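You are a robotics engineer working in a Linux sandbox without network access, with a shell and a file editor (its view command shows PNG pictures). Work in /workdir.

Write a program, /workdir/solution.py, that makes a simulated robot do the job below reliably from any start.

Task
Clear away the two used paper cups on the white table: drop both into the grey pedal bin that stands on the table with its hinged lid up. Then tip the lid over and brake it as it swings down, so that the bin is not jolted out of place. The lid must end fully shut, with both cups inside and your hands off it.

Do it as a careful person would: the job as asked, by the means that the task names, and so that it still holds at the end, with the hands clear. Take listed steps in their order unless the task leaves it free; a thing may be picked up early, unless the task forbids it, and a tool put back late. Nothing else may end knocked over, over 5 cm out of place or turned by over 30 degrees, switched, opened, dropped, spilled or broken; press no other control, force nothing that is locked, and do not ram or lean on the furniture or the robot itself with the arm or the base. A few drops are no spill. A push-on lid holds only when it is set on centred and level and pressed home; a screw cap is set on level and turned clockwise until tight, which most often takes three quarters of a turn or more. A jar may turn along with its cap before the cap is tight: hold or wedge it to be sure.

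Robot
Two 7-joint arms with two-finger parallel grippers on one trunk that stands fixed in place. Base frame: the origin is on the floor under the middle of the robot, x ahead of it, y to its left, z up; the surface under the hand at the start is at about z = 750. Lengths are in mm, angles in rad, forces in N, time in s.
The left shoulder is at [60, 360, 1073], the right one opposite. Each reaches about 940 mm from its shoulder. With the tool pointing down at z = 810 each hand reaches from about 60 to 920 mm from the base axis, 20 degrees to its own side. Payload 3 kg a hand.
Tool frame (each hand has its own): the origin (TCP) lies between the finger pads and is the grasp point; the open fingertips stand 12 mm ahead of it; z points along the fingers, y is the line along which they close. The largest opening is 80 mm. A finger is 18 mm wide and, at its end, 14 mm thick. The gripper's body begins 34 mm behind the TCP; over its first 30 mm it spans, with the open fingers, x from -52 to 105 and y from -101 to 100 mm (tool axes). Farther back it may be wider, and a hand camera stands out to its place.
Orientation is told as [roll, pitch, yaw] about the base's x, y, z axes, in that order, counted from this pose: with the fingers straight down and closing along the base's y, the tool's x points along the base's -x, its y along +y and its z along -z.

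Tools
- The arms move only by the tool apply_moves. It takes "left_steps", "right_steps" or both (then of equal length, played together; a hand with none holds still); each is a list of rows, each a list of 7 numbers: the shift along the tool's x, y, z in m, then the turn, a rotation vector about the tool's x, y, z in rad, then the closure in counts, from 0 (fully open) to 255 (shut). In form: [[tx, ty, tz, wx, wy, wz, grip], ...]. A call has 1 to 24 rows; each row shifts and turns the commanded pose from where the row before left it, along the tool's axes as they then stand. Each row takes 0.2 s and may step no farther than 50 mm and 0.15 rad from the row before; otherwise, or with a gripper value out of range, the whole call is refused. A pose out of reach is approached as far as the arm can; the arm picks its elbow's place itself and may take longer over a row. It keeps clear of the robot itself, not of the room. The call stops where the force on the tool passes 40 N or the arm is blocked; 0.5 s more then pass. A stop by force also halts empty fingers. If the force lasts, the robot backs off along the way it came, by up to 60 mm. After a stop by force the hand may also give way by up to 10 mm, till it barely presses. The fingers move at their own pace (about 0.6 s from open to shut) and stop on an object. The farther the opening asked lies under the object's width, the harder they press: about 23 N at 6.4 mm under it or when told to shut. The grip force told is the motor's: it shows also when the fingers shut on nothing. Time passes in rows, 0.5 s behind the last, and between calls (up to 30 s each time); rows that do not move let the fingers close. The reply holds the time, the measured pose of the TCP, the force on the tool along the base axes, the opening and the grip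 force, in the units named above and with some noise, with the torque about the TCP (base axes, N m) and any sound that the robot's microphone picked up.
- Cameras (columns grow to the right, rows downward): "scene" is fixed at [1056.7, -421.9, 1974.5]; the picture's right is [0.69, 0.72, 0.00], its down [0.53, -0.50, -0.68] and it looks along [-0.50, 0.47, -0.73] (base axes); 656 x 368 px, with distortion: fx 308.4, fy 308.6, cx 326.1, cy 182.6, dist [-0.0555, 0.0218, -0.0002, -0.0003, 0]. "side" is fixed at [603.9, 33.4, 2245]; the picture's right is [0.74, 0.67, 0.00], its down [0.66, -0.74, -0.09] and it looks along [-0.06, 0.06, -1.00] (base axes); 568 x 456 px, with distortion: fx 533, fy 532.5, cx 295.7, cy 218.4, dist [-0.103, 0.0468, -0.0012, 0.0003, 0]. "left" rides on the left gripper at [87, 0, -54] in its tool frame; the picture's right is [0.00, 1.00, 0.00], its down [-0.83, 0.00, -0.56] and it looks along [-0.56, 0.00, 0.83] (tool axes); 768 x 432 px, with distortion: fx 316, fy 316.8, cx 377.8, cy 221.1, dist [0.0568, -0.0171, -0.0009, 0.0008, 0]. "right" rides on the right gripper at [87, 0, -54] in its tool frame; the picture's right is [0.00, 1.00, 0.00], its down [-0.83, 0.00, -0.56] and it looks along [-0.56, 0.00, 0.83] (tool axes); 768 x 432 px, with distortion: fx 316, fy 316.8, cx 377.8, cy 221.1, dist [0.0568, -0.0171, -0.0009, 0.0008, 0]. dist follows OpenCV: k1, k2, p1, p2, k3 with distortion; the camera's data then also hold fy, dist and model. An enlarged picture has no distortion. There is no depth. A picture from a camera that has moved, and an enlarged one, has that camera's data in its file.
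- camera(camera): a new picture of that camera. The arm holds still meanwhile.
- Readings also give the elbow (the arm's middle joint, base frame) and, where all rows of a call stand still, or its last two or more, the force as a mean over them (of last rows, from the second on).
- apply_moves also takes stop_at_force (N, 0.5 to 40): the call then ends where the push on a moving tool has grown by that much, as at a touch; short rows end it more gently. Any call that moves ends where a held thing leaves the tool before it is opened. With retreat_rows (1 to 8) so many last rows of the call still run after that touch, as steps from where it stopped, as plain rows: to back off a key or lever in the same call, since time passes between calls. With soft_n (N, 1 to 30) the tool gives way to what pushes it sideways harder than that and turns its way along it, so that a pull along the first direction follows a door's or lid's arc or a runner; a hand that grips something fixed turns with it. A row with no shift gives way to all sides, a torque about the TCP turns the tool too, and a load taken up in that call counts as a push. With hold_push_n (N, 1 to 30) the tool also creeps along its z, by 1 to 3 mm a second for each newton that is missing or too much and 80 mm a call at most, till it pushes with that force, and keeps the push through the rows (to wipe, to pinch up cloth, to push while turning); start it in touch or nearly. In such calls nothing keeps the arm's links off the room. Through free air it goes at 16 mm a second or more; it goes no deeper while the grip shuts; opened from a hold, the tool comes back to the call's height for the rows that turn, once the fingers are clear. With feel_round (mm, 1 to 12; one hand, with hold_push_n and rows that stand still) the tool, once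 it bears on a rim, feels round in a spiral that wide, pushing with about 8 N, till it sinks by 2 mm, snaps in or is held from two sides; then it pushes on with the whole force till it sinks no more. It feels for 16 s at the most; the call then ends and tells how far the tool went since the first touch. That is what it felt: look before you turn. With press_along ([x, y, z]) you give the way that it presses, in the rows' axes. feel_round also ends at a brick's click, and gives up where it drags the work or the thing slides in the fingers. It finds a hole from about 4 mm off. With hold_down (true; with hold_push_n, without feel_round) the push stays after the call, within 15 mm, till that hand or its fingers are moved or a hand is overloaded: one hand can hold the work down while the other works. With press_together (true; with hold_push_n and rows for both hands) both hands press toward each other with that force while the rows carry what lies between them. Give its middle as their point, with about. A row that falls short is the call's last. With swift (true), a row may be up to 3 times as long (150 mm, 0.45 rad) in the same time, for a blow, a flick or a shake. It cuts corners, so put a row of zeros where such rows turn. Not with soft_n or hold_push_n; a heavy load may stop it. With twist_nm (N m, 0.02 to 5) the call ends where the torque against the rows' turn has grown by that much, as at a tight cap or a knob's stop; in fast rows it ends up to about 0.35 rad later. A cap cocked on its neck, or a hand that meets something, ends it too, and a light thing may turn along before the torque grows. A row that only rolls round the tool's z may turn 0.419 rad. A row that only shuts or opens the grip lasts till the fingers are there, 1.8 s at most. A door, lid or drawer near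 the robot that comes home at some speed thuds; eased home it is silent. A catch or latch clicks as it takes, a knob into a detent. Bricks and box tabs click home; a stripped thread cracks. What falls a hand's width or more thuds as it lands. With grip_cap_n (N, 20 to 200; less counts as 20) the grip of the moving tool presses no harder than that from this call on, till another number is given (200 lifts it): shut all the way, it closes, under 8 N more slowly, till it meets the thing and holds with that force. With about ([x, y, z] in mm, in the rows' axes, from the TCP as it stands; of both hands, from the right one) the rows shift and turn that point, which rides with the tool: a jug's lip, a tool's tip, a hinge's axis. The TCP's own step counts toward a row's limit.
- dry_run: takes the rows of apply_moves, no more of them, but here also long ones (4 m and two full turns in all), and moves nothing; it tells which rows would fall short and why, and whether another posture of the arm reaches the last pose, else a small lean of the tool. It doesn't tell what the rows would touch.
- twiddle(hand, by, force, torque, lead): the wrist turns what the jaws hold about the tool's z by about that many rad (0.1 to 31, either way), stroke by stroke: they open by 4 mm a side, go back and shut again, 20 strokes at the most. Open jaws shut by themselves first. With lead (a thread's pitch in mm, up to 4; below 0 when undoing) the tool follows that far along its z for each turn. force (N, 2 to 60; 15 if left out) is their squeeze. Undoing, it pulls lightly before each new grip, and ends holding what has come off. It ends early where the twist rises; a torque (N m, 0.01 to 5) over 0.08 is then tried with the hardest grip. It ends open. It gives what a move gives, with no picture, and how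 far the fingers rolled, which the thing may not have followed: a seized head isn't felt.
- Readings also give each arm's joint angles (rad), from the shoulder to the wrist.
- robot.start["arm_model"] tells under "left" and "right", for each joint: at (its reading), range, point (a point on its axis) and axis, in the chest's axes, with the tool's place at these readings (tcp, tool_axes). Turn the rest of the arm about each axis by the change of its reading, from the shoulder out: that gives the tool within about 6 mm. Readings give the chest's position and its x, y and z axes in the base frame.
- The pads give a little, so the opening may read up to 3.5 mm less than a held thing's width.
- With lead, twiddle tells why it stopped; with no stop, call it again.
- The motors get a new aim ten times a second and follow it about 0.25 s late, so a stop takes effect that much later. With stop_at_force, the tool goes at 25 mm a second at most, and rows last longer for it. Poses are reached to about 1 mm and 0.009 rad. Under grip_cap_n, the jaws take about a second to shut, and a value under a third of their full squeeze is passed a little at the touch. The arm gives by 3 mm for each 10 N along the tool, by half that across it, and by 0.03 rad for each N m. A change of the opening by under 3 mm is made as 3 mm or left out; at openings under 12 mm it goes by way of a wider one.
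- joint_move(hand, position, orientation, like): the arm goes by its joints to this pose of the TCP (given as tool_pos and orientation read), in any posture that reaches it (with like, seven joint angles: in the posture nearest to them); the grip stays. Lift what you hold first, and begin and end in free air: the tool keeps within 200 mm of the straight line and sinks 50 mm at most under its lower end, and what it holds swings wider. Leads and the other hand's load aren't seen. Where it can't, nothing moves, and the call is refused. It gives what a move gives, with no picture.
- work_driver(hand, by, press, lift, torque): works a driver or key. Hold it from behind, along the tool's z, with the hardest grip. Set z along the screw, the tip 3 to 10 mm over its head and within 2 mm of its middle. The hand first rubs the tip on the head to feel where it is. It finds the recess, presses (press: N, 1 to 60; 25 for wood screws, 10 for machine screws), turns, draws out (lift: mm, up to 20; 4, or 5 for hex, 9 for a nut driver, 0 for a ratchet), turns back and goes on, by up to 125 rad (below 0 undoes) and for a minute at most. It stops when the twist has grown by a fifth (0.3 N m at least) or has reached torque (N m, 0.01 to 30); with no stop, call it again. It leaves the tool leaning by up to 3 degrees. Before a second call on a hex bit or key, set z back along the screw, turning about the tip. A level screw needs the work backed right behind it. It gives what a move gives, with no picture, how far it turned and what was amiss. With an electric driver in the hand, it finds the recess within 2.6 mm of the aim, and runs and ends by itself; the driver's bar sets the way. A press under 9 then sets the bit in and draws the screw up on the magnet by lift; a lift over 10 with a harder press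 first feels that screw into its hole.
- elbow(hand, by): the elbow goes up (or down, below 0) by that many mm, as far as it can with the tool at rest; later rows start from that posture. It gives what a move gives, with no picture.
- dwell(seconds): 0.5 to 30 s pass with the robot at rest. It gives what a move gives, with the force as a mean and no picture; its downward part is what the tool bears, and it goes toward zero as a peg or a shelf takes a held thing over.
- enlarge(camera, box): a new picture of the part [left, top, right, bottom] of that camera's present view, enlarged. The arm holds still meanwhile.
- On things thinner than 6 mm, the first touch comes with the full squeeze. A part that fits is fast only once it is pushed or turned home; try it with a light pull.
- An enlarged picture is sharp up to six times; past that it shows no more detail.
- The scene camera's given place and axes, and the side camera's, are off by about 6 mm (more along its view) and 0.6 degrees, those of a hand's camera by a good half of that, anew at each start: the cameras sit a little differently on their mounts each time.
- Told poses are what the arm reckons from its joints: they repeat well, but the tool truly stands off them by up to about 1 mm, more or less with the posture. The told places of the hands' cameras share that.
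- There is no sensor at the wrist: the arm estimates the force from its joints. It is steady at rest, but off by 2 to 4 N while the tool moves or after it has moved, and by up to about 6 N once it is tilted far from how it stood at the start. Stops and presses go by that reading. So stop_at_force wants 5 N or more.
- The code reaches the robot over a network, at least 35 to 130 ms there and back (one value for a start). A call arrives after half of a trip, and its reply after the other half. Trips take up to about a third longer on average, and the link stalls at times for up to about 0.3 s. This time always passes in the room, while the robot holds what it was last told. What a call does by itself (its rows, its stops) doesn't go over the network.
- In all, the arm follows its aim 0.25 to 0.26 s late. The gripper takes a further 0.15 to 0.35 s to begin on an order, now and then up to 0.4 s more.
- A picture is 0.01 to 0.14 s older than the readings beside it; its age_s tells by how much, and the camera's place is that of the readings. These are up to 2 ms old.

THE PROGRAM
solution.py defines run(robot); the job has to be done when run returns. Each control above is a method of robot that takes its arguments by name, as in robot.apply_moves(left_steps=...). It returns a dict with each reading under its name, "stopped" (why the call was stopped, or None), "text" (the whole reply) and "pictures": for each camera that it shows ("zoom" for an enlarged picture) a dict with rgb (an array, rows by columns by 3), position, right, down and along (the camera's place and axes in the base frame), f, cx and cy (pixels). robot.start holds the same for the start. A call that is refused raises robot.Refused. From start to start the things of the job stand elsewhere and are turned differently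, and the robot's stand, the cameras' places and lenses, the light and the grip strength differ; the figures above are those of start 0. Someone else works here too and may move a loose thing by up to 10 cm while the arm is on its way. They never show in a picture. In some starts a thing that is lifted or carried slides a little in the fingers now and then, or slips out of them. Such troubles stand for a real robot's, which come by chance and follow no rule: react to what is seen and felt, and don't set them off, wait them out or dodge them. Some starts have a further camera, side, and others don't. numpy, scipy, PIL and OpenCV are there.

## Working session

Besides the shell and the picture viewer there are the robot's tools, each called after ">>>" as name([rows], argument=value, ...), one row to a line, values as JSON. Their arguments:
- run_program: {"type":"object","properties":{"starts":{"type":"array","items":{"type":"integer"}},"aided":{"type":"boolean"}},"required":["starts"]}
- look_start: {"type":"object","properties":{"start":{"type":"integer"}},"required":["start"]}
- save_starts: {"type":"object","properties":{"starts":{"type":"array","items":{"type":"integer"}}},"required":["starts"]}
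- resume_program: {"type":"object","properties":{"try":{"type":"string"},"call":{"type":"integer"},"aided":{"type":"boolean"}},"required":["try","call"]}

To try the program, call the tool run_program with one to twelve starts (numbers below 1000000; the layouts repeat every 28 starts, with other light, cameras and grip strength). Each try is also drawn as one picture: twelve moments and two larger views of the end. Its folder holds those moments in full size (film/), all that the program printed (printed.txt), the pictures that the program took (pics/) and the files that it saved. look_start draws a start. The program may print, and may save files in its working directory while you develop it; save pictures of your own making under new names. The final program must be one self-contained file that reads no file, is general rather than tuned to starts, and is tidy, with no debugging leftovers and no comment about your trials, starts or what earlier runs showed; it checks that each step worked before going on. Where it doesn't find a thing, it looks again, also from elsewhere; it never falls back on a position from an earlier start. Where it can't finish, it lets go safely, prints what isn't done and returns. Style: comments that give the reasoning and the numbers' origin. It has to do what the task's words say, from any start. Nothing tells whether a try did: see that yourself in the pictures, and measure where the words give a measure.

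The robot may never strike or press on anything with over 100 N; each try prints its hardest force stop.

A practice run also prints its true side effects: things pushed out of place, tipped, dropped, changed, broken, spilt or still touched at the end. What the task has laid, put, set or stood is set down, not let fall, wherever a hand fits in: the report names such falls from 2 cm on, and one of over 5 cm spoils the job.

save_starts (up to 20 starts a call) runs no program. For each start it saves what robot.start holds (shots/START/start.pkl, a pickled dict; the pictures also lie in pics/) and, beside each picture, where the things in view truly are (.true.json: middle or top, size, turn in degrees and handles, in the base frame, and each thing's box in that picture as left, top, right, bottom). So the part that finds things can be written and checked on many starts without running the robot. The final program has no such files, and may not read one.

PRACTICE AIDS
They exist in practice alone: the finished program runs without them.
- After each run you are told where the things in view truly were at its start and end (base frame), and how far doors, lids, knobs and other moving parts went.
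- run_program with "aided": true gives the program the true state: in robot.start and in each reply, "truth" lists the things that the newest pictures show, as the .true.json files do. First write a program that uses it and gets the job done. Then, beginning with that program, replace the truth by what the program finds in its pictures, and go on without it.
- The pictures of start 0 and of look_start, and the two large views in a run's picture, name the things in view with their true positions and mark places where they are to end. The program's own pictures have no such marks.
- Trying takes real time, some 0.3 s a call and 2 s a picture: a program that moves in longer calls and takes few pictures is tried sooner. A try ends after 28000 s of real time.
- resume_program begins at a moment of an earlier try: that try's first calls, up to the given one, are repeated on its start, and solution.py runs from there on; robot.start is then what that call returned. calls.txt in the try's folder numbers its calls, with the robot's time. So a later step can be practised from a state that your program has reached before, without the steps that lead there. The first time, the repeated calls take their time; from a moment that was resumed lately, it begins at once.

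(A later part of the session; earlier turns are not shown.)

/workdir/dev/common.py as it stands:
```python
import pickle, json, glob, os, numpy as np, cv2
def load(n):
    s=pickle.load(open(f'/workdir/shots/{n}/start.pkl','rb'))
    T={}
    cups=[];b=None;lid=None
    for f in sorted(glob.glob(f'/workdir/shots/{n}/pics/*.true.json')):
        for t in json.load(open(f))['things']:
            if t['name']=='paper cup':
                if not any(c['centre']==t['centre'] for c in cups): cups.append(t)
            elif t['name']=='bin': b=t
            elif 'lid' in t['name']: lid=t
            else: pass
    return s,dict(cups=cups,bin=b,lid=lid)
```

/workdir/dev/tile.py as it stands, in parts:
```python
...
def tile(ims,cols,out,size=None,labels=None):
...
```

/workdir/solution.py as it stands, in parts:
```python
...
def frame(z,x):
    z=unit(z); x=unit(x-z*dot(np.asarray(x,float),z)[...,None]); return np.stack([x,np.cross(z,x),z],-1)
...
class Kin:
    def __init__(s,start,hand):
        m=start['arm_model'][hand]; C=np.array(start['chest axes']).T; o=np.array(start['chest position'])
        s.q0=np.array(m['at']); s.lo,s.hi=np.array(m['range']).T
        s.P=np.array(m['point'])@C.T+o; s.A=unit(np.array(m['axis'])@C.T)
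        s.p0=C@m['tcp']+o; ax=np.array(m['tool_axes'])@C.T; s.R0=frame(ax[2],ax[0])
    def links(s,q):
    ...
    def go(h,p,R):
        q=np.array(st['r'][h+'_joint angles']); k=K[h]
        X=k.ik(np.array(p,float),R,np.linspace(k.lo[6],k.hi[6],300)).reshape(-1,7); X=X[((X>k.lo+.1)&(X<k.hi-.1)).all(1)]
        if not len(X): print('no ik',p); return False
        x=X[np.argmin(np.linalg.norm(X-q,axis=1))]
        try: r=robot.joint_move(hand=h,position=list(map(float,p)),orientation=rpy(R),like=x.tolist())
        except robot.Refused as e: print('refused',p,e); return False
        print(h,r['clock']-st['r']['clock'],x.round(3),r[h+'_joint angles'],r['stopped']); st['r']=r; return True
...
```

View /workdir/dev/t.png

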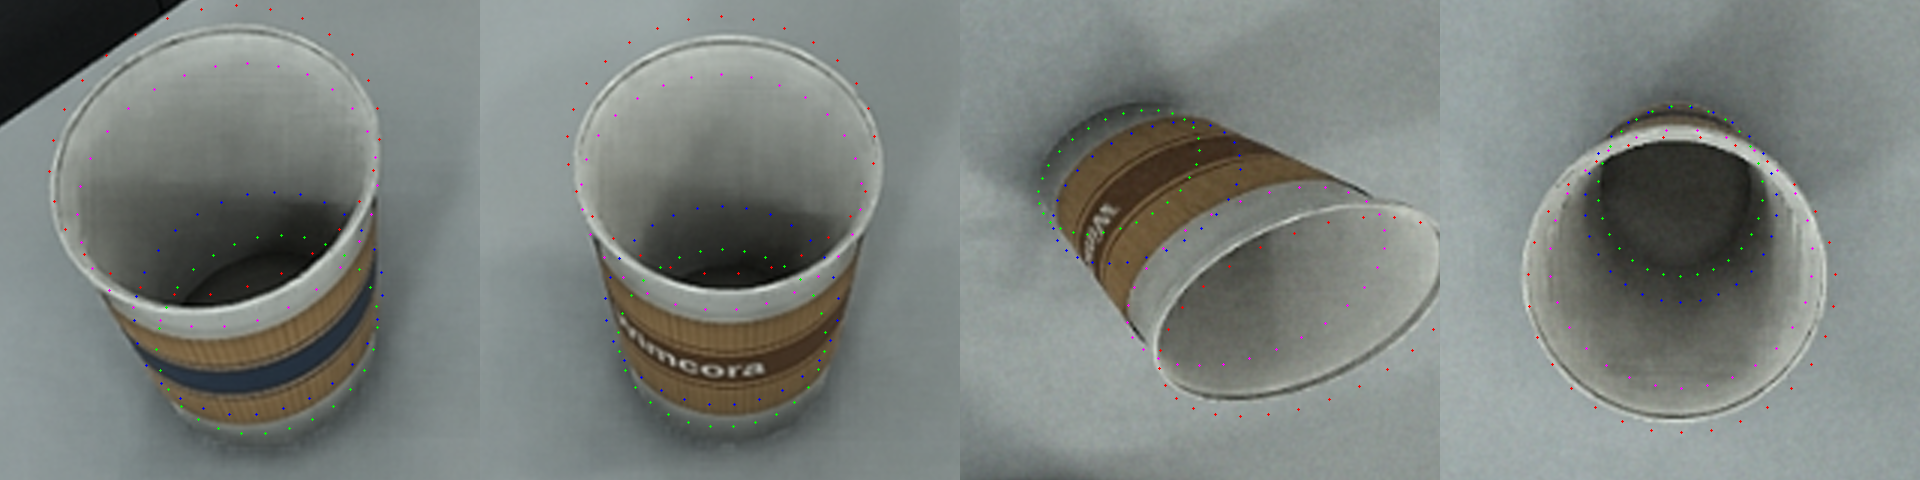

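```bash
mkdir -p /workdir/src; cd /workdir/src; cat > a_base.py <<'E'
"""Put two paper cups into a pedal bin, then tip its lid over and ease it shut.

The cameras' pictures are matched against models of the bin and of a cup. Reach is tight and
the raised lid stands in the arms' way, so every motion is first tried on a model of the arms
and the room. A cup is pinched by its wall, lowered into the bin's mouth and let go. The lid's
tab is then taken loosely between the fingers: one finger tips the lid past its balance, the
other bears it as it swings down. Nothing is clamped, so the bin is neither pulled nor pushed.

Lengths are in mm and angles in rad; places are in the base frame unless said otherwise.
"""
import itertools
from dataclasses import dataclass, replace

import cv2
import numpy as np
from scipy import ndimage
from scipy.sparse.csgraph import dijkstra
from scipy.spatial.transform import Rotation

HANDS = ("left", "right")
UP = np.array([0.0, 0.0, 1.0])
TOOL_DOWN = np.diag([-1.0, 1.0, -1.0])  # the tool's axes at orientation [0, 0, 0]
FULL_GAP = 80.0
FINGERTIP = 12.0  # how far the tips stand ahead of the TCP
CAMERA_AT = np.array([87.0, 0.0, -54.0])  # a hand's camera in its tool frame
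CAMERA_PITCH = np.arctan2(0.56, 0.83)  # it looks this far toward the tool's -x

# The things' sizes, measured in enlarged pictures.
TABLE_Z = 750.0
CUP_HEIGHT, CUP_RIM_RADIUS, CUP_FOOT_RADIUS = 85.0, 36.0, 26.0
CUP_TAPER = np.arctan2(CUP_RIM_RADIUS - CUP_FOOT_RADIUS, CUP_HEIGHT)
BIN_RADIUS, BIN_MOUTH_RADIUS, BIN_TOP = 124.0, 113.0, TABLE_Z + 345.0
HINGE_BACK, HINGE_Z = 125.0, BIN_TOP + 4.0  # the hinge, behind the bin's axis
LID_OPEN = np.radians(94.0)
# The lid's own frame: out from the hinge, along the hinge, and up through its top.
LID_RADIUS, LID_UNDERSIDE, LID_EDGE_TOP, LID_DOME = 124.0, -4.0, 8.0, 22.0
TAB_END, TAB_HALF_WIDTH, TAB_UNDERSIDE, TAB_TOP = 272.0, 35.0, -1.5, 3.5


class Trouble(Exception):
    """A step did not work; the caller may look again and try anew."""


# ---------------------------------------------------------------------------- geometry
# All of these work on stacks of vectors and matrices as well.

def norm(v):
    return np.linalg.norm(v, axis=-1)


def dot(a, b):
    return (a * b).sum(-1)


def unit(v):
    v = np.asarray(v, float)
    return v / np.maximum(norm(v), 1e-12)[..., None]


def times(number, vector):
    return np.asarray(number, float)[..., None] * vector


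def level(angle):
    """The level unit vector with this heading."""
    angle = np.asarray(angle, float)
    return np.stack([np.cos(angle), np.sin(angle), 0 * angle], -1)


def around(count):
    return np.arange(count) * 2 * np.pi / count


def grid(*values):
    """All combinations of the values, one flat array for each."""
    return [g.ravel() for g in np.meshgrid(*values, indexing="ij")]


def turn(axis, angle):
    x, y, z = axis
    k = np.array([[0, -z, y], [z, 0, -x], [-y, x, 0]])
    angle = np.asarray(angle, float)[..., None, None]
    return np.eye(3) + np.sin(angle) * k + (1 - np.cos(angle)) * (k @ k)


def turned(rotation, v):
    return (rotation @ np.asarray(v, float)[..., None])[..., 0]


def inverse(rotation):
    return np.swapaxes(rotation, -1, -2)


def tool_axes(pointing, closing):
    """The tool's axes (as columns) for fingers that point and close along these lines."""
    z = unit(pointing)
    x = unit(np.cross(closing, z))
    return np.stack([x, np.cross(z, x), z], -1)


def angle_about(axis, a, b):
    return np.arctan2(dot(np.cross(a, b), axis), dot(a, b) - dot(a, axis) * dot(b, axis))


def two_turns(outer, inner, p, q, branch):
    """Angles about two crossing axes that take p to q (Paden and Kahan); NaN if none do."""
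    c = outer @ inner
    a = (dot(q, outer) - c * dot(p, inner)) / (1 - c * c)
    b = (dot(p, inner) - c * dot(q, outer)) / (1 - c * c)
    rest = (dot(p, p) - a * a - b * b - 2 * a * b * c) / (1 - c * c)
    rest = branch * np.sqrt(np.where(rest >= 0, rest, np.nan))
    between = times(a, outer) + times(b, inner) + times(rest, np.cross(outer, inner))
    return angle_about(outer, between, q), angle_about(inner, p, between)


# ---------------------------------------------------------------------------- the things

@dataclass(frozen=True)
class Bin:
    x: float
    y: float
    heading: float  # from its axis toward the pedal
    lid: float = LID_OPEN

    @property
    def foot(self):
        return np.array([self.x, self.y, TABLE_Z])

    @property
    def front(self):
        return level(self.heading)

    @property
    def hinge(self):
        return np.array([self.x, self.y, HINGE_Z]) - HINGE_BACK * self.front

    def lid_axes(self, angle):
        out = times(np.cos(angle), self.front) + times(np.sin(angle), UP)
        along = np.broadcast_to(np.cross(UP, self.front), out.shape)
        return np.stack([out, along, np.cross(out, along)], -1)

    def on_lid(self, points):
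        return self.hinge + np.asarray(points) @ self.lid_axes(self.lid).T

    def body_distance(self, points):
        out = norm(points[..., :2] - self.foot[:2]) - BIN_RADIUS
        over = points[..., 2] - BIN_TOP
        return np.hypot(np.maximum(out, 0), np.maximum(over, 0)) + np.minimum(
            np.maximum(out, over), 0)

    def lid_distance(self, points, angle):
        """Points are (..., n, 3); the lid's angle is one number or (...)."""
        out, along, up = np.moveaxis((points - self.hinge) @ self.lid_axes(angle), -1, 0)
        radius = np.hypot(out - HINGE_BACK, along)
        top = LID_EDGE_TOP + LID_DOME * np.sqrt(np.maximum(1 - (radius / LID_RADIUS) ** 2, 0))
        disc = np.hypot(np.maximum(radius - LID_RADIUS, 0), up - np.clip(up, LID_UNDERSIDE, top))
        tab = np.sqrt((out - np.clip(out, HINGE_BACK, TAB_END)) ** 2
                      + np.maximum(np.abs(along) - TAB_HALF_WIDTH, 0) ** 2
                      + (up - np.clip(up, TAB_UNDERSIDE, TAB_TOP)) ** 2)
        return np.minimum(disc, tab)


@dataclass(frozen=True)
class Cup:
    x: float
    y: float
    stance: str = "upright"  # or "lying" or "upturned", as after a fall
    heading: float = 0.0  # of a lying cup's mouth
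    score: float = 0.0  # how well it matched the pictures

    @property
    def middle(self):
        lying = self.stance == "lying"
        height = (CUP_RIM_RADIUS + CUP_FOOT_RADIUS) / 2 if lying else CUP_HEIGHT / 2
        return np.array([self.x, self.y, TABLE_Z + height])

    @property
    def axis(self):
        """From its foot to its mouth."""
        if self.stance == "lying":
            return np.cos(CUP_TAPER) * level(self.heading) + np.sin(CUP_TAPER) * UP
        return UP if self.stance == "upright" else -UP

    def away(self, other):
        return float(np.hypot(self.x - other.x, self.y - other.y))


# ---------------------------------------------------------------------------- an arm

class Arm:
    """One arm's kinematics, from robot.start["arm_model"], and spheres that cover it."""

    # x, y, z, radius in the tool frame: the gripper's body with its front edges, the block on
    # its back, the camera with its bracket, and the flange with its handle.
    HAND = np.array(
        [[0, y, -68, 36] for y in (-68, -34, 0, 34, 68)]
        + [[x, y, -46, 13] for x in (-13, 13) for y in (-89, -60, -30, 0, 30, 60, 89)]
        + [[-36, y, z, 17] for y in (-9, 9) for z in (-49, -68)]
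        + [[90, 0, -62, 31], [58, 0, -92, 24], [0, 0, -135, 52],
           [0, -62, -125, 34], [0, 62, -125, 34]], float)
    STRETCHED = 0.47  # the elbow's angle with the wrist farthest from the shoulder

    def __init__(self, start, hand):
        model = start["arm_model"][hand]
        chest, origin = np.array(start["chest axes"]).T, np.array(start["chest position"])
        self.hand = hand
        self.at = np.array(model["at"])
        self.low, self.high = np.array(model["range"]).T
        self.points = np.array(model["point"]) @ chest.T + origin
        self.axes = unit(np.array(model["axis"]) @ chest.T)
        self.tcp = chest @ model["tcp"] + origin
        _, closing, pointing = np.array(model["tool_axes"]) @ chest.T
        self.tool = tool_axes(pointing, closing)
        self.shoulder = self.points[0]
        self.link_spheres = self._cover_links()
        self.link_count = sum(len(s) for s in self.link_spheres.values())
        self.radii = np.concatenate([s[:, 3] for s in self.link_spheres.values()]
                                    + [self.HAND[:, 3], [10, 10, 14, 14]])

    def _cover_links(self):
        """The links are 110 to 120 mm thick; the forearm runs beside its own axis."""
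        shoulder, _, upper, elbow, wrist, _, flange = self.points
        side = unit(np.cross(upper - shoulder, elbow - upper))
        fore = self.axes[4] * np.sign(self.axes[4] @ (wrist - elbow))
        bulge = turn(self.axes[4], self.at[4]) @ side
        z = self.tool[:, 2]
        spheres = {
            1: [(shoulder + s * self.axes[1], 62) for s in (-70, 70)]
            + [(shoulder + t * (upper - shoulder), 62) for t in (0.3, 0.55)],
            2: [(shoulder + 0.8 * (upper - shoulder), 62)]
            + [(elbow + s * side, 62) for s in (-55, 55)],
            3: [(wrist - 280 * fore, 64)],
            4: [(wrist - back * fore + out * bulge, radius) for back, out, radius in
                ((215, 10, 62), (150, 65, 50), (80, 85, 45), (0, 72, 60), (0, 0, 60))],
            5: [(flange - back * z, 56) for back in (85, 140)]}
        return {link: np.array([[*c, r] for c, r in s]) for link, s in spheres.items()}

    def links(self, q):
        """How each link has turned and shifted from where the model has it."""
        rotation, shift, moved = np.eye(3), np.zeros(3), []
        for j in range(7):
            step = turn(self.axes[j], q[..., j] - self.at[j])
            shift = shift + turned(rotation, self.points[j] - step @ self.points[j])
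            rotation = rotation @ step
            moved.append((rotation, shift))
        return moved

    def pose(self, q):
        rotation, shift = self.links(q)[6]
        return rotation @ self.tcp + shift, rotation @ self.tool

    def spheres(self, q, gap):
        """Centres: the links first, then the hand, and last four for the fingers."""
        moved = self.links(q)
        fingers = [[0, s * (gap / 2 + out), z] for out, z in ((7, 3), (13, -18)) for s in (-1, 1)]
        hand = np.vstack([self.HAND[:, :3], fingers]) @ self.tool.T + self.tcp
        parts = [(link, s[:, :3]) for link, s in self.link_spheres.items()] + [(6, hand)]
        return np.concatenate([centres @ inverse(moved[link][0]) + moved[link][1][..., None, :]
                               for link, centres in parts], -2)

    def slack(self, q):
        """How far a posture is from the joints' limits and from the stretched arm."""
        return np.minimum(np.minimum(q - self.low, self.high - q).min(-1),
                          q[..., 3] - self.STRETCHED)

    def postures(self, positions, tools, samples=40):
        """Postures that reach the poses, and for each the number of its pose.

        The last joint's angle is sampled. The distance from shoulder to wrist then gives the
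        elbow's angle, its direction the two wrist joints, and what remains the shoulder's three.
        """
        index, last = grid(np.arange(len(positions)),
                           np.linspace(self.low[6] + 0.15, self.high[6] - 0.15, samples))
        last = last - self.at[6]
        axes, elbow, wrist = self.axes, self.points[3], self.points[4]
        whole = tools[index] @ self.tool.T
        seen = turned(inverse(whole), self.shoulder - positions[index]) + self.tcp
        seen = turned(turn(axes[6], last), seen - self.points[6]) + self.points[6] - wrist
        upper, fore = (v - axes[3] * (v @ axes[3]) for v in (self.shoulder - elbow, wrist - elbow))
        cosine = (upper @ upper + fore @ fore - dot(seen, seen)) / (2 * norm(upper) * norm(fore))
        index, last, whole, seen, cosine = (
            a[np.abs(cosine) < 1] for a in (index, last, whole, seen, cosine))
        now = angle_about(axes[3], fore, upper)
        bend = now - np.sign(now) * np.arccos(cosine)
        wanted = turned(turn(axes[3], -bend), self.shoulder - elbow) + elbow - wrist
        found = []
        for wrist_branch, shoulder_branch in itertools.product((1, -1), repeat=2):
            twist, nod = two_turns(axes[4], axes[5], seen, wanted, wrist_branch)
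            rest = whole @ inverse(turn(axes[3], bend) @ turn(axes[4], twist)
                                   @ turn(axes[5], nod) @ turn(axes[6], last))
            swing, lean = two_turns(axes[0], axes[1], axes[2], rest @ axes[2], shoulder_branch)
            rest = inverse(turn(axes[0], swing) @ turn(axes[1], lean)) @ rest
            roll = angle_about(axes[2], axes[1], rest @ axes[1])
            found.append(np.stack([swing, lean, roll, bend, twist, nod, last], -1) + self.at)
        centre = (self.low + self.high) / 2
        q = (np.concatenate(found) - centre + np.pi) % (2 * np.pi) - np.pi + centre
        usable = self.slack(q) > 0.1
        return q[usable], np.tile(index, 4)[usable]

    def follow(self, q, positions, tools):
        """The postures that rows lead to from q: the arm takes the least joint motion.

        Poses are (steps, ...) for one posture or for a stack of them. Where the arm could
        not keep up, the posture is NaN.
        """
        path = []
        for position, tool in zip(positions, tools):
            for _ in range(3):
                moved = self.links(q)
                here, facing = moved[6][0] @ self.tcp + moved[6][1], moved[6][0] @ self.tool
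                columns = []
                for (rotation, shift), axis, point in zip(moved, self.axes, self.points):
                    axis, lever = rotation @ axis, here - rotation @ point - shift
                    columns.append(np.concatenate([np.cross(axis, lever) / 1000, axis], -1))
                rates = np.stack(columns, -1)
                error = np.concatenate([(position - here) / 1000,
                                        np.cross(facing, tool, axis=-2).sum(-1) / 2], -1)
                weights = np.linalg.solve(rates @ inverse(rates) + 1e-5 * np.eye(6),
                                          error[..., None])
                q = q + np.clip((inverse(rates) @ weights)[..., 0], -0.3, 0.3)
            path.append(np.where(norm(error)[..., None] < 0.002, q, np.nan))
        return np.array(path)


E
cat > b_plan.py <<'E'
# ---------------------------------------------------------------------------- the room

class Room:
    """What the arms have to keep clear of."""

    # The robot's own frame, measured in the scene pictures: mast, head and the arms' feet.
    FRAME = np.array([[-165, 0, z, 45] for z in range(800, 1500, 70)] + [[-120, 0, 1560, 125]]
                     + [[x, y, z, 90] for y in (-360, 360)
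                        for x, z in ((-10, 780), (60, 800), (60, 900), (60, 1000))], float)
    # Other things on the table are kept on a grid that covers all that the arms can reach.
    CELL, CORNER, CELLS = 15.0, np.array([150.0, -1350.0, TABLE_Z]), (64, 180, 24)

    def __init__(self, start):
        self.arms = {hand: Arm(start, hand) for hand in HANDS}
        self.joints = {}
        self.bin = None
        self.cups = []
        self.clutter = np.full(self.CELLS, 500.0)  # distance to the nearest other thing

    def clutter_distance(self, points):
        cells = (points - self.CORNER) / self.CELL
        inside = np.clip(np.nan_to_num(cells), 0, np.array(self.CELLS) - 1)
        near = ndimage.map_coordinates(self.clutter, inside.reshape(-1, 3).T, order=1)
        return np.hypot(near.reshape(points.shape[:-1]), self.CELL * norm(cells - inside))

    def clearance(self, hand, q, gap=FULL_GAP, load=None, touching=None, lid=None):
        """The least room around the arm in each posture (NaN counts as none).

        load: the middle of a held cup, in the tool frame. touching: the cup or bin that the
        fingers are meant to reach. lid: the lid's angle, where it is not as last seen.
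        """
        arm, other = self.arms[hand], self.arms[HANDS[hand == "left"]]
        centres, radii = arm.spheres(q, gap), arm.radii.copy()
        links = arm.link_count
        if touching is not None:
            centres, radii = centres[..., :-4, :], radii[:-4]
        if load is not None:
            position, tool = arm.pose(q)
            centres = np.concatenate([centres, (position + tool @ load)[..., None, :]], -2)
            radii = np.append(radii, 52.0)  # half the cup's diagonal
        # The links get 15 mm more: joint_move meets a posture only to about 0.05 rad.
        radii[:links] += 15
        room = np.minimum(centres[..., 2] - TABLE_Z, self.clutter_distance(centres))
        if self.bin is not None:
            room = np.minimum(room, self.bin.body_distance(centres))
            room = np.minimum(room, self.bin.lid_distance(
                centres, self.bin.lid if lid is None else lid))
        for cup in self.cups:
            if cup is not touching:
                room = np.minimum(room, norm(centres - cup.middle) - 52.0)
        least = (room - radii).min(-1)

        # Against the robot itself the larger spheres are enough, with 25 mm to spare, so that
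        # it never finds a reason to choose a way of its own.
        large = np.flatnonzero(radii > 30)[2:]
        rest = np.vstack([self.FRAME, np.c_[other.spheres(self.joints[other.hand], FULL_GAP),
                                            other.radii][other.radii > 30]])
        moving = centres[..., large, :]
        apart = np.sqrt(np.abs(dot(moving, moving)[..., None] - 2 * moving @ rest[:, :3].T
                               + dot(rest[:, :3], rest[:, :3]))) - rest[:, 3]
        apart[..., 0, len(self.FRAME) - 8:len(self.FRAME)] = np.inf  # upper arm on its own foot
        least = np.minimum(least, (apart.min(-1) - radii[large]).min(-1) - 10)
        far = large[large >= links]
        folded = norm(centres[..., far, None, :] - centres[..., None, :5, :]) - radii[:5]
        least = np.minimum(least, (folded.min(-1) - radii[far]).min(-1) - 10)
        return np.nan_to_num(least, nan=-1000.0)

    def route(self, hand, goal, gap, load=None, allowed=None):
        """Postures to pass on a clear way from the present one to the goal, or None.

        The shortest way through random postures is checked leg by leg; legs that fail are
        struck out and the search is repeated.
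        """
        arm, start = self.arms[hand], self.joints[hand]
        ends = np.array([start, goal])
        at_ends = self.clearance(hand, ends, gap, load)

        def clear(q):
            # 40 mm in the open; less only next to an end that has less itself.
            wanted = (at_ends - 3 + 50 * norm(q[:, None] - ends)).min(-1).clip(None, 40)
            good = self.clearance(hand, q, gap, load) >= wanted
            return good if allowed is None else good & allowed(*arm.pose(q))

        def leg(a, b):
            return np.linspace(a, b, 2 + int(norm(b - a) / 0.04))

        if clear(leg(start, goal)).all():
            return [goal]
        rng = np.random.default_rng(0)
        for count in (500, 2500):
            q = start + times(rng.uniform(-0.2, 1.2, count).clip(0, 1), goal - start)
            q += times(rng.uniform(0.05, 0.8, count), rng.normal(size=(count, 7)))
            q = q[arm.slack(q) > 0.12]
            q = np.vstack([ends, q[clear(q)][:500]])
            # Legs count by their square, so that short ones, likelier to be clear, come first.
            cost = norm(q[:, None] - q) ** 2 + 0.2
            checked = set()
            for _ in range(250):
                before = dijkstra(cost, indices=1, return_predecessors=True)[1]
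                way = [0]
                while way[-1] > 1 or len(way) == 1:
                    way.append(before[way[-1]])
                if way[-1] < 0:
                    break
                blocked = False
                for a, b in set(zip(way, way[1:])) - checked:
                    checked.add((a, b))
                    if not clear(leg(q[a], q[b])).all():
                        cost[a, b] = cost[b, a] = 0  # no leg
                        blocked = True
                if not blocked:
                    way, short = list(q[way]), [start]
                    while len(way) > 1:
                        skip = next(i for i in range(len(way) - 1, 0, -1)
                                    if i == 1 or clear(leg(way[0], way[i])).all())
                        way = way[skip:]
                        short.append(way[0])
                    return short[1:]
        return None


# ---------------------------------------------------------------------------- planning

@dataclass
class Plan:
    """Poses for the tool to pass in straight rows, and the posture to begin them in."""
    hand: str
    posture: np.ndarray
    positions: np.ndarray
    tools: np.ndarray
    gaps: np.ndarray
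    cost: float
    choice: int  # which of the offered ways this is


def best_plans(room, hand, positions, tools, gaps, costs, clearance, least_room, ample_room=45.0):
    """Ranks ways (steps, ways, ...) of moving the tool, each with the postures it allows."""
    arm = room.arms[hand]
    ends = [set(arm.postures(positions[i], tools[i], 24)[1]) for i in (len(positions) // 2, -1)]
    ways = np.array(sorted(ends[0] & ends[1]), int)
    q, index = arm.postures(positions[0, ways], tools[0, ways])
    way = ways[index]

    def posture_cost(q):
        # Away from the limits, and with the upper arm and forearm little twisted.
        return 6 * np.maximum(0.4 - arm.slack(q), 0) + 0.06 * (q[..., 2] ** 2 + q[..., 4] ** 2)

    fixed = costs[way] + 0.12 * norm(q - room.joints[hand])
    order = np.argsort(fixed + posture_cost(q))
    plans = []
    for batch in np.split(order, range(400, len(order), 400))[:30]:
        if len(plans) >= 40 and fixed[batch[0]] + posture_cost(q[batch[0]]) > min(
                p.cost for p in plans) - 0.3:
            break
        batch = batch[clearance(q[None, batch], slice(0, 1))[0] > least_room]
        if not len(batch):
            continue
        path = arm.follow(q[batch], positions[:, way[batch]], tools[:, way[batch]])
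        free = clearance(path, slice(None)).min(0)
        jump = np.abs(np.diff(path, axis=0)).max((0, 2))
        cost = (fixed[batch] + posture_cost(path).max(0) + 2 * jump
                + 2 * np.maximum(ample_room - free, 0) / (ample_room - least_room))
        good = (free > least_room) & (arm.slack(path).min(0) > 0.1) & (jump < 0.45)
        plans += [Plan(hand, q[i], positions[:, way[i]], tools[:, way[i]], gaps[:, way[i]], c,
                       way[i]) for i, c in zip(batch[good], cost[good])]
    return sorted(plans, key=lambda plan: plan.cost)


def cup_grips(cup):
    """Ways to hold a cup: positions, tool axes, the gap to come with, and costs."""
    if cup.stance == "upright":
        # The rim is only 8 mm narrower than the open jaws, so the wall is pinched instead,
        # 22 mm deep. With 50 mm of gap the inner finger goes down the cup's middle. A hand
        # that leans outward reaches farther; the light cup then tips into line with the jaws.
        heading, lean, sway, flip = grid(around(24), np.radians([0, 7, 20, 30, 38]),
                                         np.radians([0, -14, 14]), (1, -1))
        out, across = level(heading), level(heading + np.pi / 2)
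        down = -times(np.cos(lean), UP) - times(np.sin(lean), out)
        pointing = times(np.cos(sway), down) + times(np.sin(sway), across)
        depth = 22 - 20 * np.abs(sway)
        positions = (cup.middle + times(CUP_HEIGHT / 2 - depth, UP)
                     + times(CUP_RIM_RADIUS - 1 - depth * np.tan(CUP_TAPER), out))
        closing = times(flip, np.cross(down, across))
        costs = 3 * np.abs(lean - CUP_TAPER) + 2 * np.abs(sway)
        return positions, tool_axes(pointing, closing), 50.0, costs
    if cup.stance == "upturned":
        # Its foot is narrow enough to be taken between the jaws.
        heading, sway = grid(around(24), np.radians([0, -15, 15, -30, 30]))
        closing, point, roll = level(heading), cup.middle + 26 * UP, 0 * sway
    else:
        # Round its middle, as low as the palm allows.
        heading, sway, roll = grid(cup.heading + np.array([-0.5, 0.5]) * np.pi,
                                   np.radians([0, -15, 15, -30, 30]), np.radians([0, -15, 15]))
        closing, point = level(heading), cup.middle + 5 * UP
    pointing = -UP + times(np.tan(sway), np.cross(closing, UP)) + times(np.tan(roll), closing)
    return (np.tile(point, (len(sway), 1)), tool_axes(pointing, closing), FULL_GAP,
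            2 * np.abs(sway) + 4 * np.abs(roll))


def plan_picks(room, hand, cup):
    """From 110 mm back along the fingers, where the hand's camera sees the cup, to the grip."""
    positions, tools, gap, costs = cup_grips(cup)
    back = np.linspace(110, 0, 5)
    positions = positions - back[:, None, None] * tools[..., 2]

    def clearance(path, _):
        # The fingers have to miss everything but this cup and the table under it.
        tips = room.arms[hand].spheres(path, gap)[..., -4:, :]
        beside = np.minimum(room.clutter_distance(tips), room.bin.body_distance(tips)).min(-1)
        return np.minimum(room.clearance(hand, path, gap, touching=cup), beside + 5)

    return best_plans(room, hand, positions, np.broadcast_to(tools, (len(back), *tools.shape)),
                      np.full(positions.shape[:2], gap), costs, clearance, 10.0)


def plan_drops(room, hand, tool, load):
    """From above the bin down to where the cup's foot is in the mouth.

    tool: the tool's axes when it took the cup; load: the cup's middle in the tool frame.
    The cup (36 mm) stays 35 mm or more from the mouth's edge.
    """
    toward = unit((room.bin.foot - room.arms[hand].shoulder) * [1, 1, 0])
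    spin, lean, near, ahead, sink = grid(around(16), np.radians([0, 15, 30, 42]), (0, 30),
                                         (0, 25), (25, -5))
    tools = turn(np.cross(toward, UP), lean) @ turn(UP, spin) @ tool
    shift = times(ahead, room.bin.front) - times(near, toward)
    shift *= np.minimum(1, 40 / np.maximum(norm(shift), 1))[:, None]
    middle = room.bin.foot * [1, 1, 0] + shift + times(BIN_TOP + CUP_HEIGHT / 2 - sink, UP)
    rise = np.linspace(sink + 50, 0, 3)
    positions = middle - tools @ load + times(rise, UP)
    costs = 1.5 * lean + 0.008 * norm(shift) + 0.6 * (sink < 0)
    return best_plans(room, hand, positions, np.broadcast_to(tools, (3, *tools.shape)),
                      np.zeros(positions.shape[:2]), costs,
                      lambda path, _: room.clearance(hand, path), 15.0)


# The swing of the lid, step by step: coming in, going round, and drawing back.
SWING_IN, SWING_ROUND, SWING_OUT = 4, 20, 3
SWING_PLAY = 20.0  # free travel of the tab between the fingers: well over the error of sight


def lid_swings(bin_):
    """Ways to lead the lid down by its tab: positions, tool axes, gaps, lid angles, costs.

    The hand comes at the tab in the lid's plane, straight on or from one side (slant), and
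    may lean out of that plane toward the lid's top (lean). Both may change on the way.
    """
    slant, change, lean_open, lean_shut, flip = grid(
        np.radians([0, -20, 20, -40, 40, -55, 55, -68, 68]), np.radians([0, -20, 20, -40, 40]),
        np.radians([0, -15, 15, -28, 28, -40, 40]), np.radians([0, 15, 28, 40]), (1, -1))
    usable = np.abs(slant + change) < np.radians(76)
    slant, change, lean_open, lean_shut, flip = (
        a[usable] for a in (slant, change, lean_open, lean_shut, flip))
    costs = (0.5 * np.abs(slant) + 0.5 * np.abs(slant + change) + 0.7 * np.abs(change)
             + 1.2 * np.abs(lean_open) + 1.2 * lean_shut)
    done = np.concatenate([np.zeros(SWING_IN), np.linspace(0, 1, SWING_ROUND + 1)[1:],
                           np.ones(SWING_OUT)])[:, None]
    back = np.concatenate([np.linspace(66, 0, SWING_IN), np.zeros(SWING_ROUND),
                           np.linspace(0, 54, SWING_OUT + 1)[1:]])[:, None]
    slant, lean = slant + change * done, lean_open + (lean_shut - lean_open) * done
    # The angle at which the lid would rest on the lower finger. At both ends the tab floats
    # midway between the fingers.
    spare = SWING_PLAY / 2 / TAB_END
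    angle = (bin_.lid - spare) * (1 - done) - spare * done

    inward = -np.stack([np.cos(slant), np.sin(slant), 0 * slant], -1)
    pointing = times(np.cos(lean), inward) - times(np.sin(lean), UP)
    upper = times(np.cos(lean), UP) + times(np.sin(lean), inward)
    # The tab overhangs the bin by 23 mm. At the end the lower fingertip is 14 mm under it and
    # 9 mm off the bin; before that it may go deeper.
    overlap = 14 + 3 * np.abs(np.sin(slant)) + 6 * np.clip(angle / 0.5 - 0.3, 0, 1)
    rise = overlap * np.tan(np.abs(lean))
    thickness = TAB_TOP - TAB_UNDERSIDE + 30 * np.abs(np.sin(lean)) * np.where(lean > 0, 1, 0.2)
    gaps = np.minimum((SWING_PLAY + thickness + rise) / np.cos(lean), FULL_GAP)
    edge = np.stack([TAB_END + 0 * slant, TAB_HALF_WIDTH * np.clip(slant / 0.7, -1, 1),
                     TAB_UNDERSIDE - rise * (lean > 0)], -1)
    tip = edge + times(overlap + gaps * np.maximum(-np.sin(lean), 0), inward)
    tcp = tip + times(gaps / 2, upper) - times(FINGERTIP + back, pointing)
    axes = bin_.lid_axes(angle)
    return (bin_.hinge + turned(axes, tcp), axes @ tool_axes(pointing, times(flip, upper)), gaps,
            np.clip(angle, 0, None) + spare * (done < 1), costs)


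def plan_swings(room, hand):
    positions, tools, gaps, angles, costs = lid_swings(room.bin)

    def clearance(path, steps):
        return room.clearance(hand, path, touching=room.bin, lid=angles[steps])

    return best_plans(room, hand, positions, tools, gaps, costs, clearance, 8.0, 28.0)


def plan_views(room, hand, eyes, target):
    """Poses that put the hand's camera at one of these places, looking at the target."""
    index, roll = grid(np.arange(len(eyes)), around(8))
    along = unit(target - eyes[index])
    tools = (tool_axes(along, np.cross(along, [0.01, 0.0, 1.0])) @ turn(UP, roll)
             @ turn([0, 1, 0], CAMERA_PITCH))
    positions = eyes[index] - tools @ CAMERA_AT
    return best_plans(room, hand, np.stack([positions] * 2), np.stack([tools] * 2),
                      np.full((2, len(index)), FULL_GAP), 0.15 * index,
                      lambda path, _: room.clearance(hand, path), 35.0, 60.0)


E
cat > /workdir/dev/build.sh <<'E'
#!/bin/bash
cd /workdir/src; cat [a-e]_*.py > /workdir/dev/sol.py
if [ "$1" == "final" ]; then cp /workdir/dev/sol.py /workdir/solution.py; elif [ -n "$1" ]; then cat /workdir/dev/sol.py /workdir/dev/$1 > /workdir/solution.py; fi
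E
chmod +x /workdir/dev/build.sh; /workdir/dev/build.sh; cd /workdir/dev; cat >> common.py <<'E'
def true_bin(t):
    from sol import Bin
    l=t['lid']; f=np.array([-l['axis'][1],l['axis'][0]]); f/=np.linalg.norm(f)
    c=np.array(l['pivot'][:2])+125*f
    if t['bin']: c=np.array(t['bin']['top'][:2],float); 
    d=c-np.array(l['pivot'][:2]); h=np.arctan2(*(f+d/np.linalg.norm(d))[::-1])
    return Bin(c[0],c[1],h)
PARK={'left':np.array([-0.5,-0.5,0,1.25,0,2.0,0.]),'right':np.array([-0.5,-0.5,0,1.25,0,2.0,0.])}
E
cat > t2.py <<'E'
from sol import *; from common import *; import time,sys
for n in range(28):
    s,t=load(n); room=Room(s); room.bin=true_bin(t); room.cups=[Cup(*c['centre'][:2]) for c in t['cups']]
    room.joints=dict(PARK)
    if n==0: print([room.arms[h].pose(PARK[h])[0] for h in HANDS],[room.clearance(h,PARK[h]) for h in HANDS])
    out=f'{n:2d}'; t0=time.time()
    for cup in room.cups:
        out+=' |'
        for h in HANDS:
            P=plan_picks(room,h,cup)
            if P:
                p=P[0]; load_=p.tools[-1].T@(cup.middle-p.positions[-1]); D=plan_drops(room,h,p.tools[-1],load_)
                out+=f' {h[0]} {p.cost:.1f}/{D[0].cost if D else -1:.1f}'
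            else: out+=f' {h[0]}   --   '
    t1=time.time(); out+=' || lid'
    for h in HANDS:
        P=plan_swings(room,h)
        if P:
            p=P[0]; ax=room.bin.lid_axes(np.array([room.bin.lid,0])); z=[ax[i].T@p.tools[j][:,2] for i,j in((0,0),(1,-1))]
            out+=f' {h[0]} {p.cost:.1f} ({len(P)}) '+' '.join(f'[{np.degrees(np.arctan2(-v[1],-v[0])):.0f},{np.degrees(-np.arcsin(v[2])):.0f}]' for v in z)
    print(out,f'{t1-t0:.1f}s {time.time()-t1:.1f}s',flush=True)
E
python3 t2.py
```

```text
[array([ 308.11853458,  495.56070592, 1569.41494963]), array([ 307.94938495, -495.48570562, 1569.41693368])] [np.float64(63.472246687853584), np.float64(63.565726696720304)]
 0 | l 0.4/-1.0 r 0.5/2.4 | l 0.4/-1.0 r 0.4/2.4 || lid r 5.4 (43) [-68,-1] [-68,-1] 2.7s 2.0s
 1 | l 0.4/1.1 r 1.1/0.9 | l 0.8/1.1 r 0.4/0.9 || lid r 4.5 (305) [0,-30] [-0,38] 3.0s 10.8s
 2 | l 0.4/0.9 r 0.8/1.2 | l 0.8/0.9 r 0.4/1.2 || lid l 2.1 (250) [40,-2] [40,-2] r 2.2 (131) [55,-1] [55,-1] 2.8s 2.1s
 3 | l   --    r   --    | l   --    r 3.2/2.0 || lid l 3.0 (268) [-40,-17] [-20,-2] 0.8s 4.0s
 4 | l 0.4/1.0 r 0.8/1.0 | l 0.5/1.0 r 0.4/1.0 || lid r 4.5 (103) [56,-29] [15,-2] 2.9s 3.9s
 5 | l 0.4/1.1 r 0.4/1.0 | l 3.2/1.4 r 0.4/1.0 || lid l 1.8 (260) [-40,-2] [-40,-2] r 3.1 (520) [-40,-17] [-20,-2] 3.2s 5.3s
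 6 | l 0.4/-1.0 r 0.4/1.4 | l 0.9/-1.0 r 0.4/1.4 || lid r 1.8 (149) [-40,-2] [-40,-2] 2.9s 0.9s
 7 | l 0.7/2.1 r 1.9/1.8 | l 1.4/2.1 r 0.4/1.1 || lid 2.5s 3.2s
 8 | l 1.5/1.4 r 0.9/1.3 | l 1.3/1.2 r 0.4/1.3 || lid r 4.4 (93) [56,-29] [15,-2] 2.4s 4.4s
 9 | l 0.4/4.4 r 0.4/1.7 | l 0.4/5.5 r 0.4/1.6 || lid r 3.1 (377) [-55,-1] [-15,-2] 2.6s 3.2s
10 | l 5.2/-1.0 r 0.4/0.9 | l   --    r 1.7/1.3 || lid r 2.6 (301) [0,-2] [40,-2] 1.2s 6.4s
11 | l   --    r 0.3/0.9 | l 0.7/1.0 r 0.5/0.9 || lid l 1.8 (384) [-20,-2] [-20,-2] r 4.3 (206) [-55,-16] [-54,27] 2.7s 7.4s
12 | l 0.4/-1.0 r 0.4/3.8 | l 1.9/2.0 r 0.4/3.7 || lid l 3.7 (191) [-55,-1] [-75,-1] 2.6s 2.5s
13 | l 0.4/3.8 r 0.4/2.5 | l 0.4/3.8 r 0.3/2.4 || lid 2.2s 1.3s
14 | l 0.4/1.7 r 0.4/2.4 | l 1.4/1.4 r 0.4/2.5 || lid l 1.8 (180) [-40,-2] [-40,-2] 2.4s 1.0s
15 | l   --    r 1.5/-1.0 | l 0.9/2.3 r 0.9/-1.0 || lid l 2.6 (85) [55,-1] [55,-1] 1.1s 1.2s
16 | l 4.6/2.2 r   --    | l   --    r 0.5/0.9 || lid 1.1s 4.4s
17 | l   --    r 2.6/2.1 | l   --    r 0.3/2.3 || lid r 3.6 (96) [68,-1] [68,-1] 1.0s 1.6s
18 | l 1.6/2.9 r 0.6/2.2 | l 0.7/2.1 r 0.4/2.2 || lid r 2.4 (105) [55,-1] [55,-1] 2.5s 1.0s
19 | l 0.4/1.0 r 0.9/1.2 | l 0.5/1.0 r 0.4/1.2 || lid l 3.7 (501) [55,-16] [35,13] r 2.2 (121) [55,-1] [55,-1] 2.8s 5.2s
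20 | l 0.4/2.0 r 0.6/4.0 | l 1.5/1.8 r 0.4/4.2 || lid l 2.7 (199) [55,-1] [35,-2] 2.4s 1.6s
21 | l 0.4/5.7 r 0.4/-1.0 | l 0.4/4.4 r   --    || lid 1.8s 0.1s
22 | l 1.7/1.7 r 0.4/1.0 | l 0.8/2.3 r 0.4/1.0 || lid l 2.4 (177) [-55,-1] [-55,-1] r 4.0 (369) [-55,-16] [-34,26] 2.3s 5.0s
23 | l 0.4/0.9 r 0.4/1.3 | l 0.5/0.9 r 0.4/1.3 || lid l 3.0 (587) [40,-17] [20,-2] r 2.2 (122) [55,-1] [55,-1] 2.4s 4.4s
24 | l 0.4/-1.0 r 1.1/1.3 | l 1.7/2.7 r 0.7/1.3 || lid l 5.6 (37) [-55,-1] [-75,-1] r 1.8 (142) [-40,-2] [-40,-2] 2.8s 1.2s
25 | l 0.4/1.0 r 0.5/1.4 | l 0.4/1.0 r 0.4/1.4 || lid 2.3s 2.6s
26 | l 0.4/1.0 r 0.4/0.9 | l 1.9/1.3 r 0.4/1.0 || lid r 1.8 (254) [20,-2] [20,-2] 2.4s 3.3s
27 | l 0.5/1.1 r 0.6/1.0 | l 0.4/1.1 r 0.5/1.0 || lid r 3.0 (247) [40,-17] [20,-2] 2.4s 3.0s
```

```bash
cd /workdir/src; python3 - <<'E'
s=open('b_plan.py').read()
a=s.index('# The swing of the lid'); b=s.index('def plan_views')
new='''# The swing of the lid, step by step: coming in, going round, and drawing back.
SWING_IN, SWING_ROUND, SWING_OUT = 4, 24, 3
SWING_PLAY = 20.0  # free travel of the lid between the fingers: well over the error of sight
TAB_ROOT = np.arcsin(TAB_HALF_WIDTH / LID_RADIUS)  # where the tab's side meets the disc
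TAB_SIDE = TAB_END - HINGE_BACK - LID_RADIUS * np.cos(TAB_ROOT)  # the length of that side


def lid_edge(place):
    """The point of the lid's outline that lies this many mm from the middle of the tab's end."""
    down_side = np.abs(place) - TAB_HALF_WIDTH
    arc = TAB_ROOT + (down_side - TAB_SIDE) / LID_RADIUS
    on_disc = down_side > TAB_SIDE
    out = np.where(on_disc, HINGE_BACK + LID_RADIUS * np.cos(arc), TAB_END - down_side.clip(0))
    along = np.where(on_disc, LID_RADIUS * np.sin(arc), np.minimum(np.abs(place), TAB_HALF_WIDTH))
    return np.stack([out, np.sign(place) * along, 0 * out], -1)


def lid_hold(bin_, hold, done, back):
    """The tool's position, axes and gap, and the lid's angle, with the lid's edge in the jaws.

    hold: the place on the outline; the slant from which the hand comes, in the lid's plane;
    its lean out of that plane toward the lid's top; and which finger is the upper one.
    done: the share of the swing that lies behind. back: how far the hand is drawn back.
    """
    place, slant, lean, flip = np.moveaxis(hold, -1, 0)
    edge = lid_edge(place)
    on_disc = np.clip((np.abs(place) - TAB_HALF_WIDTH) / TAB_SIDE, 0, 1)
    # The angle at which the lid rests on the lower finger. At both ends of the swing the lid
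    # floats midway between the fingers.
    spare = SWING_PLAY / 2 / edge[..., 0]
    angle = (bin_.lid - spare) * (1 - done) - spare * done
    inward = -level(slant)
    pointing = times(np.cos(lean), inward) - times(np.sin(lean), UP)
    upper = times(np.cos(lean), UP) + times(np.sin(lean), inward)
    # The tab overhangs the bin by 23 mm. At the end the lower fingertip is 14 mm under it and
    # 9 mm off the bin (a little deeper at a corner); before that it may go in by 6 mm more.
    overlap = 14 + 3 * np.abs(np.sin(slant)) + 6 * np.clip(angle / 0.5 - 0.3, 0, 1)
    rise = overlap * np.tan(np.abs(lean))
    # The upper fingertip stands over the dome, some 20 mm up, if the hand is on the disc or
    # leans over it.
    dome = np.maximum(on_disc * np.where(lean < 0, np.cos(lean) ** 4, 1), np.clip(lean / 0.5, 0, 1))
    underside = TAB_UNDERSIDE + on_disc * (LID_UNDERSIDE - TAB_UNDERSIDE)
    gaps = np.minimum((SWING_PLAY + TAB_TOP + 17 * dome - underside + rise) / np.cos(lean), FULL_GAP)
    tip = (edge + times(underside - rise * (lean > 0), UP)
           + times(overlap + gaps * np.maximum(-np.sin(lean), 0), inward))
    tcp = tip + times(gaps / 2, upper) - times(FINGERTIP + back, pointing)
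    axes = bin_.lid_axes(angle)
    return (bin_.hinge + turned(axes, tcp), axes @ tool_axes(pointing, times(flip, upper)), gaps,
            np.clip(angle + spare * (1 - done), 0, None))


def plan_swings(room, hand):
    """Ways to lead the lid down.

    The swing ends on the tab, the only part under which a finger fits once the lid is shut.
    Where the raised tab is out of reach, it begins on the disc's edge and slides round.
    """
    def holds(places, slants, leans, done):
        place, slant, lean, flip = grid(places, np.radians(slants), np.radians(leans), (1, -1))
        # On the tab a slanting hand takes the corner; on the disc it slants off the radius.
        edge = lid_edge(place)
        slant = slant + np.arctan2(edge[:, 1], edge[:, 0] - HINGE_BACK)
        place = np.where(place == 0, TAB_HALF_WIDTH * np.clip(slant / 0.7, -1, 1), place)
        hold = np.stack([place, slant, lean, flip], -1)
        positions, tools, _, angles = lid_hold(room.bin, hold, done, 0.0)
        q, index = room.arms[hand].postures(positions, tools, 24)
        free = room.clearance(hand, q, touching=room.bin, lid=angles[index])
        return hold[np.unique(index[free > 8])]

    slants = [0, -20, 20, -40, 40, -55, 55, -68, 68, -80, 80, -90, 90]
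    first = np.vstack([holds([0], slants, [0, -15, 15, -28, 28, -40], 0.0),
                       holds([-200, -150, -100, 100, 150, 200], [0, -20, 20, -35, 35],
                             [0, -15, 15, -28, 28, -40], 0.0)])
    last = holds([0], slants, [0, 15, 28, 40], 1.0)
    i, j = grid(np.arange(len(first)), np.arange(len(last)))
    first, last = first[i], last[j]
    change = np.abs(last - first)
    slide = np.maximum(np.abs(first[:, 0]) - TAB_HALF_WIDTH, 0)
    costs = (0.3 * np.abs(first[:, 1]) + 0.6 * np.abs(last[:, 1]) + 0.6 * change[:, 1]
             + 1.3 * np.abs(first[:, 2]) + 1.3 * last[:, 2] + 0.5 * (slide > 0) + 0.004 * slide)
    order = np.argsort(costs)
    order = order[((change[:, 3] == 0) & (change[:, 1] < 1.2))[order]][:500]
    if not len(order):
        return []
    first, last, costs = first[order], last[order], costs[order]

    done = np.concatenate([np.zeros(SWING_IN), np.linspace(0, 1, SWING_ROUND + 1)[1:],
                           np.ones(SWING_OUT)])[:, None]
    back = np.concatenate([np.linspace(66, 0, SWING_IN), np.zeros(SWING_ROUND),
                           np.linspace(0, 48, SWING_OUT + 1)[1:]])[:, None]
    hold = first + times(done, last - first)
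    # The tab has to be reached while the lid is still 15 degrees open.
    hold[..., 0] = first[:, 0] + np.clip(done / 0.8, 0, 1) * (last[:, 0] - first[:, 0])
    positions, tools, gaps, angles = lid_hold(room.bin, hold, done, back)

    def clearance(path, steps, ways):
        return room.clearance(hand, path, touching=room.bin, lid=angles[steps, ways])

    return best_plans(room, hand, positions, tools, gaps, costs, clearance, 8.0, 24.0)


'''
s=s[:a]+new+s[b:]
s=s.replace("clearance(q[None, batch], slice(0, 1))[0]","clearance(q[batch], 0, way[batch])").replace("clearance(path, slice(None)).min(0)","clearance(path, slice(None), way[batch]).min(0)")
s=s.replace("def clearance(path, _):","def clearance(path, *_):").replace("lambda path, _: room.clearance(hand, path), 15.0)","lambda path, *_: room.clearance(hand, path, touching=room.bin), 15.0)").replace("lambda path, _:","lambda path, *_:")
open('b_plan.py','w').write(s)
E
cd ../dev; ./build.sh; cat > t3.py <<'E'
from sol import *; from common import *; import time,sys
for n in (map(int,sys.argv[1:]) if sys.argv[1:] else range(28)):
    s,t=load(n); room=Room(s); room.bin=true_bin(t)
    room.joints=dict(PARK)
    out=f'{n:2d}'; t1=time.time()
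    for h in HANDS:
        P=plan_swings(room,h)
        if P:
            p=P[0]; ax=room.bin.lid_axes(np.array([room.bin.lid,0])); z=[(ax[i].T@p.tools[j][:,2],ax[i].T@(p.positions[j]-room.bin.hinge)) for i,j in((0,3),(1,-4))]
            out+=f' {h[0]} {p.cost:.1f} ({len(P)}) '+' '.join(f'[{w[0]:.0f},{w[1]:.0f}|{np.degrees(np.arctan2(-v[1],-v[0])):.0f},{np.degrees(-np.arcsin(v[2])):.0f}]' for v,w in z)
    print(out,f'{time.time()-t1:.1f}s',flush=True)
E
OMP_NUM_THREADS=1 python3 t3.py
```

```text
 0 r 4.6 (163) [143,-113|-60,-2] [269,-32|-40,-2] 7.0s
 1 l 5.3 (56) [249,-15|-41,-42] [269,-16|-20,-2] r 4.0 (562) [249,-15|-41,-42] [269,-32|-40,-2] 9.2s
 2 l 1.6 (182) [265,29|40,-2] [269,32|40,-2] r 1.7 (306) [266,26|55,-1] [270,31|55,-1] 1.8s
 3 l 2.7 (315) [261,-26|-40,-17] [269,-32|-40,-2] 1.3s
 4 r 4.2 (388) [256,21|41,-30] [269,32|40,-2] 4.7s
 5 l 1.3 (325) [265,-29|-40,-2] [269,-32|-40,-2] r 2.8 (606) [261,-26|-40,-17] [269,-32|-40,-2] 3.2s
 6 r 1.3 (229) [265,-29|-40,-2] [269,-32|-40,-2] 0.8s
 7 4.5s
 8 r 4.0 (324) [264,23|55,-16] [269,32|40,-2] 5.0s
 9 r 2.6 (239) [266,-26|-55,-1] [265,-29|-40,13] 1.5s
10 r 2.2 (196) [264,0|0,-2] [269,32|40,-2] 2.0s
11 l 1.5 (219) [264,-14|-20,-2] [270,0|-0,-2] r 3.8 (659) [264,-23|-55,-16] [262,-19|-54,27] 5.6s
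12 l 3.5 (1027) [266,-26|-55,-1] [270,-31|-68,-1] 2.9s
13 r 4.7 (44) [143,-113|-60,-2] [269,-32|-40,-2] 8.3s
14 l 1.3 (267) [265,-29|-40,-2] [269,-32|-40,-2] r 5.8 (13) [145,-104|-81,-16] [264,-15|-20,13] 3.3s
15 l 2.1 (145) [266,26|55,-1] [270,31|55,-1] 0.7s
16 r 4.7 (81) [249,15|41,-42] [265,0|-0,13] 3.3s
17 r 3.3 (109) [266,26|55,-1] [270,31|68,-1] 0.6s
18 l 6.2 (1) [145,104|81,-16] [264,15|20,13] r 1.9 (233) [266,26|55,-1] [270,31|55,-1] 1.7s
19 l 3.4 (1008) [266,26|55,-1] [265,29|40,13] r 1.8 (259) [266,26|55,-1] [270,31|55,-1] 6.9s
20 l 2.3 (178) [266,26|55,-1] [265,29|40,13] 0.8s
21 0.1s
22 l 1.9 (243) [265,-29|-40,-2] [270,-31|-55,-1] r 3.9 (845) [264,-23|-55,-16] [262,-19|-54,27] 8.0s
23 l 2.5 (450) [265,29|40,-2] [269,32|40,-2] r 1.8 (309) [266,26|55,-1] [270,31|55,-1] 3.2s
24 l 5.2 (187) [265,-29|-40,-2] [267,-4|-78,40] r 1.4 (228) [265,-29|-40,-2] [269,-32|-40,-2] 1.9s
25 l 4.7 (55) [249,-15|-41,-42] [265,-0|-0,13] 2.2s
26 l 7.0 (4) [145,104|81,-16] [264,15|20,13] r 1.4 (290) [265,29|40,-2] [269,32|40,-2] 3.7s
27 r 2.6 (313) [261,26|40,-17] [269,32|40,-2] 1.5s
```

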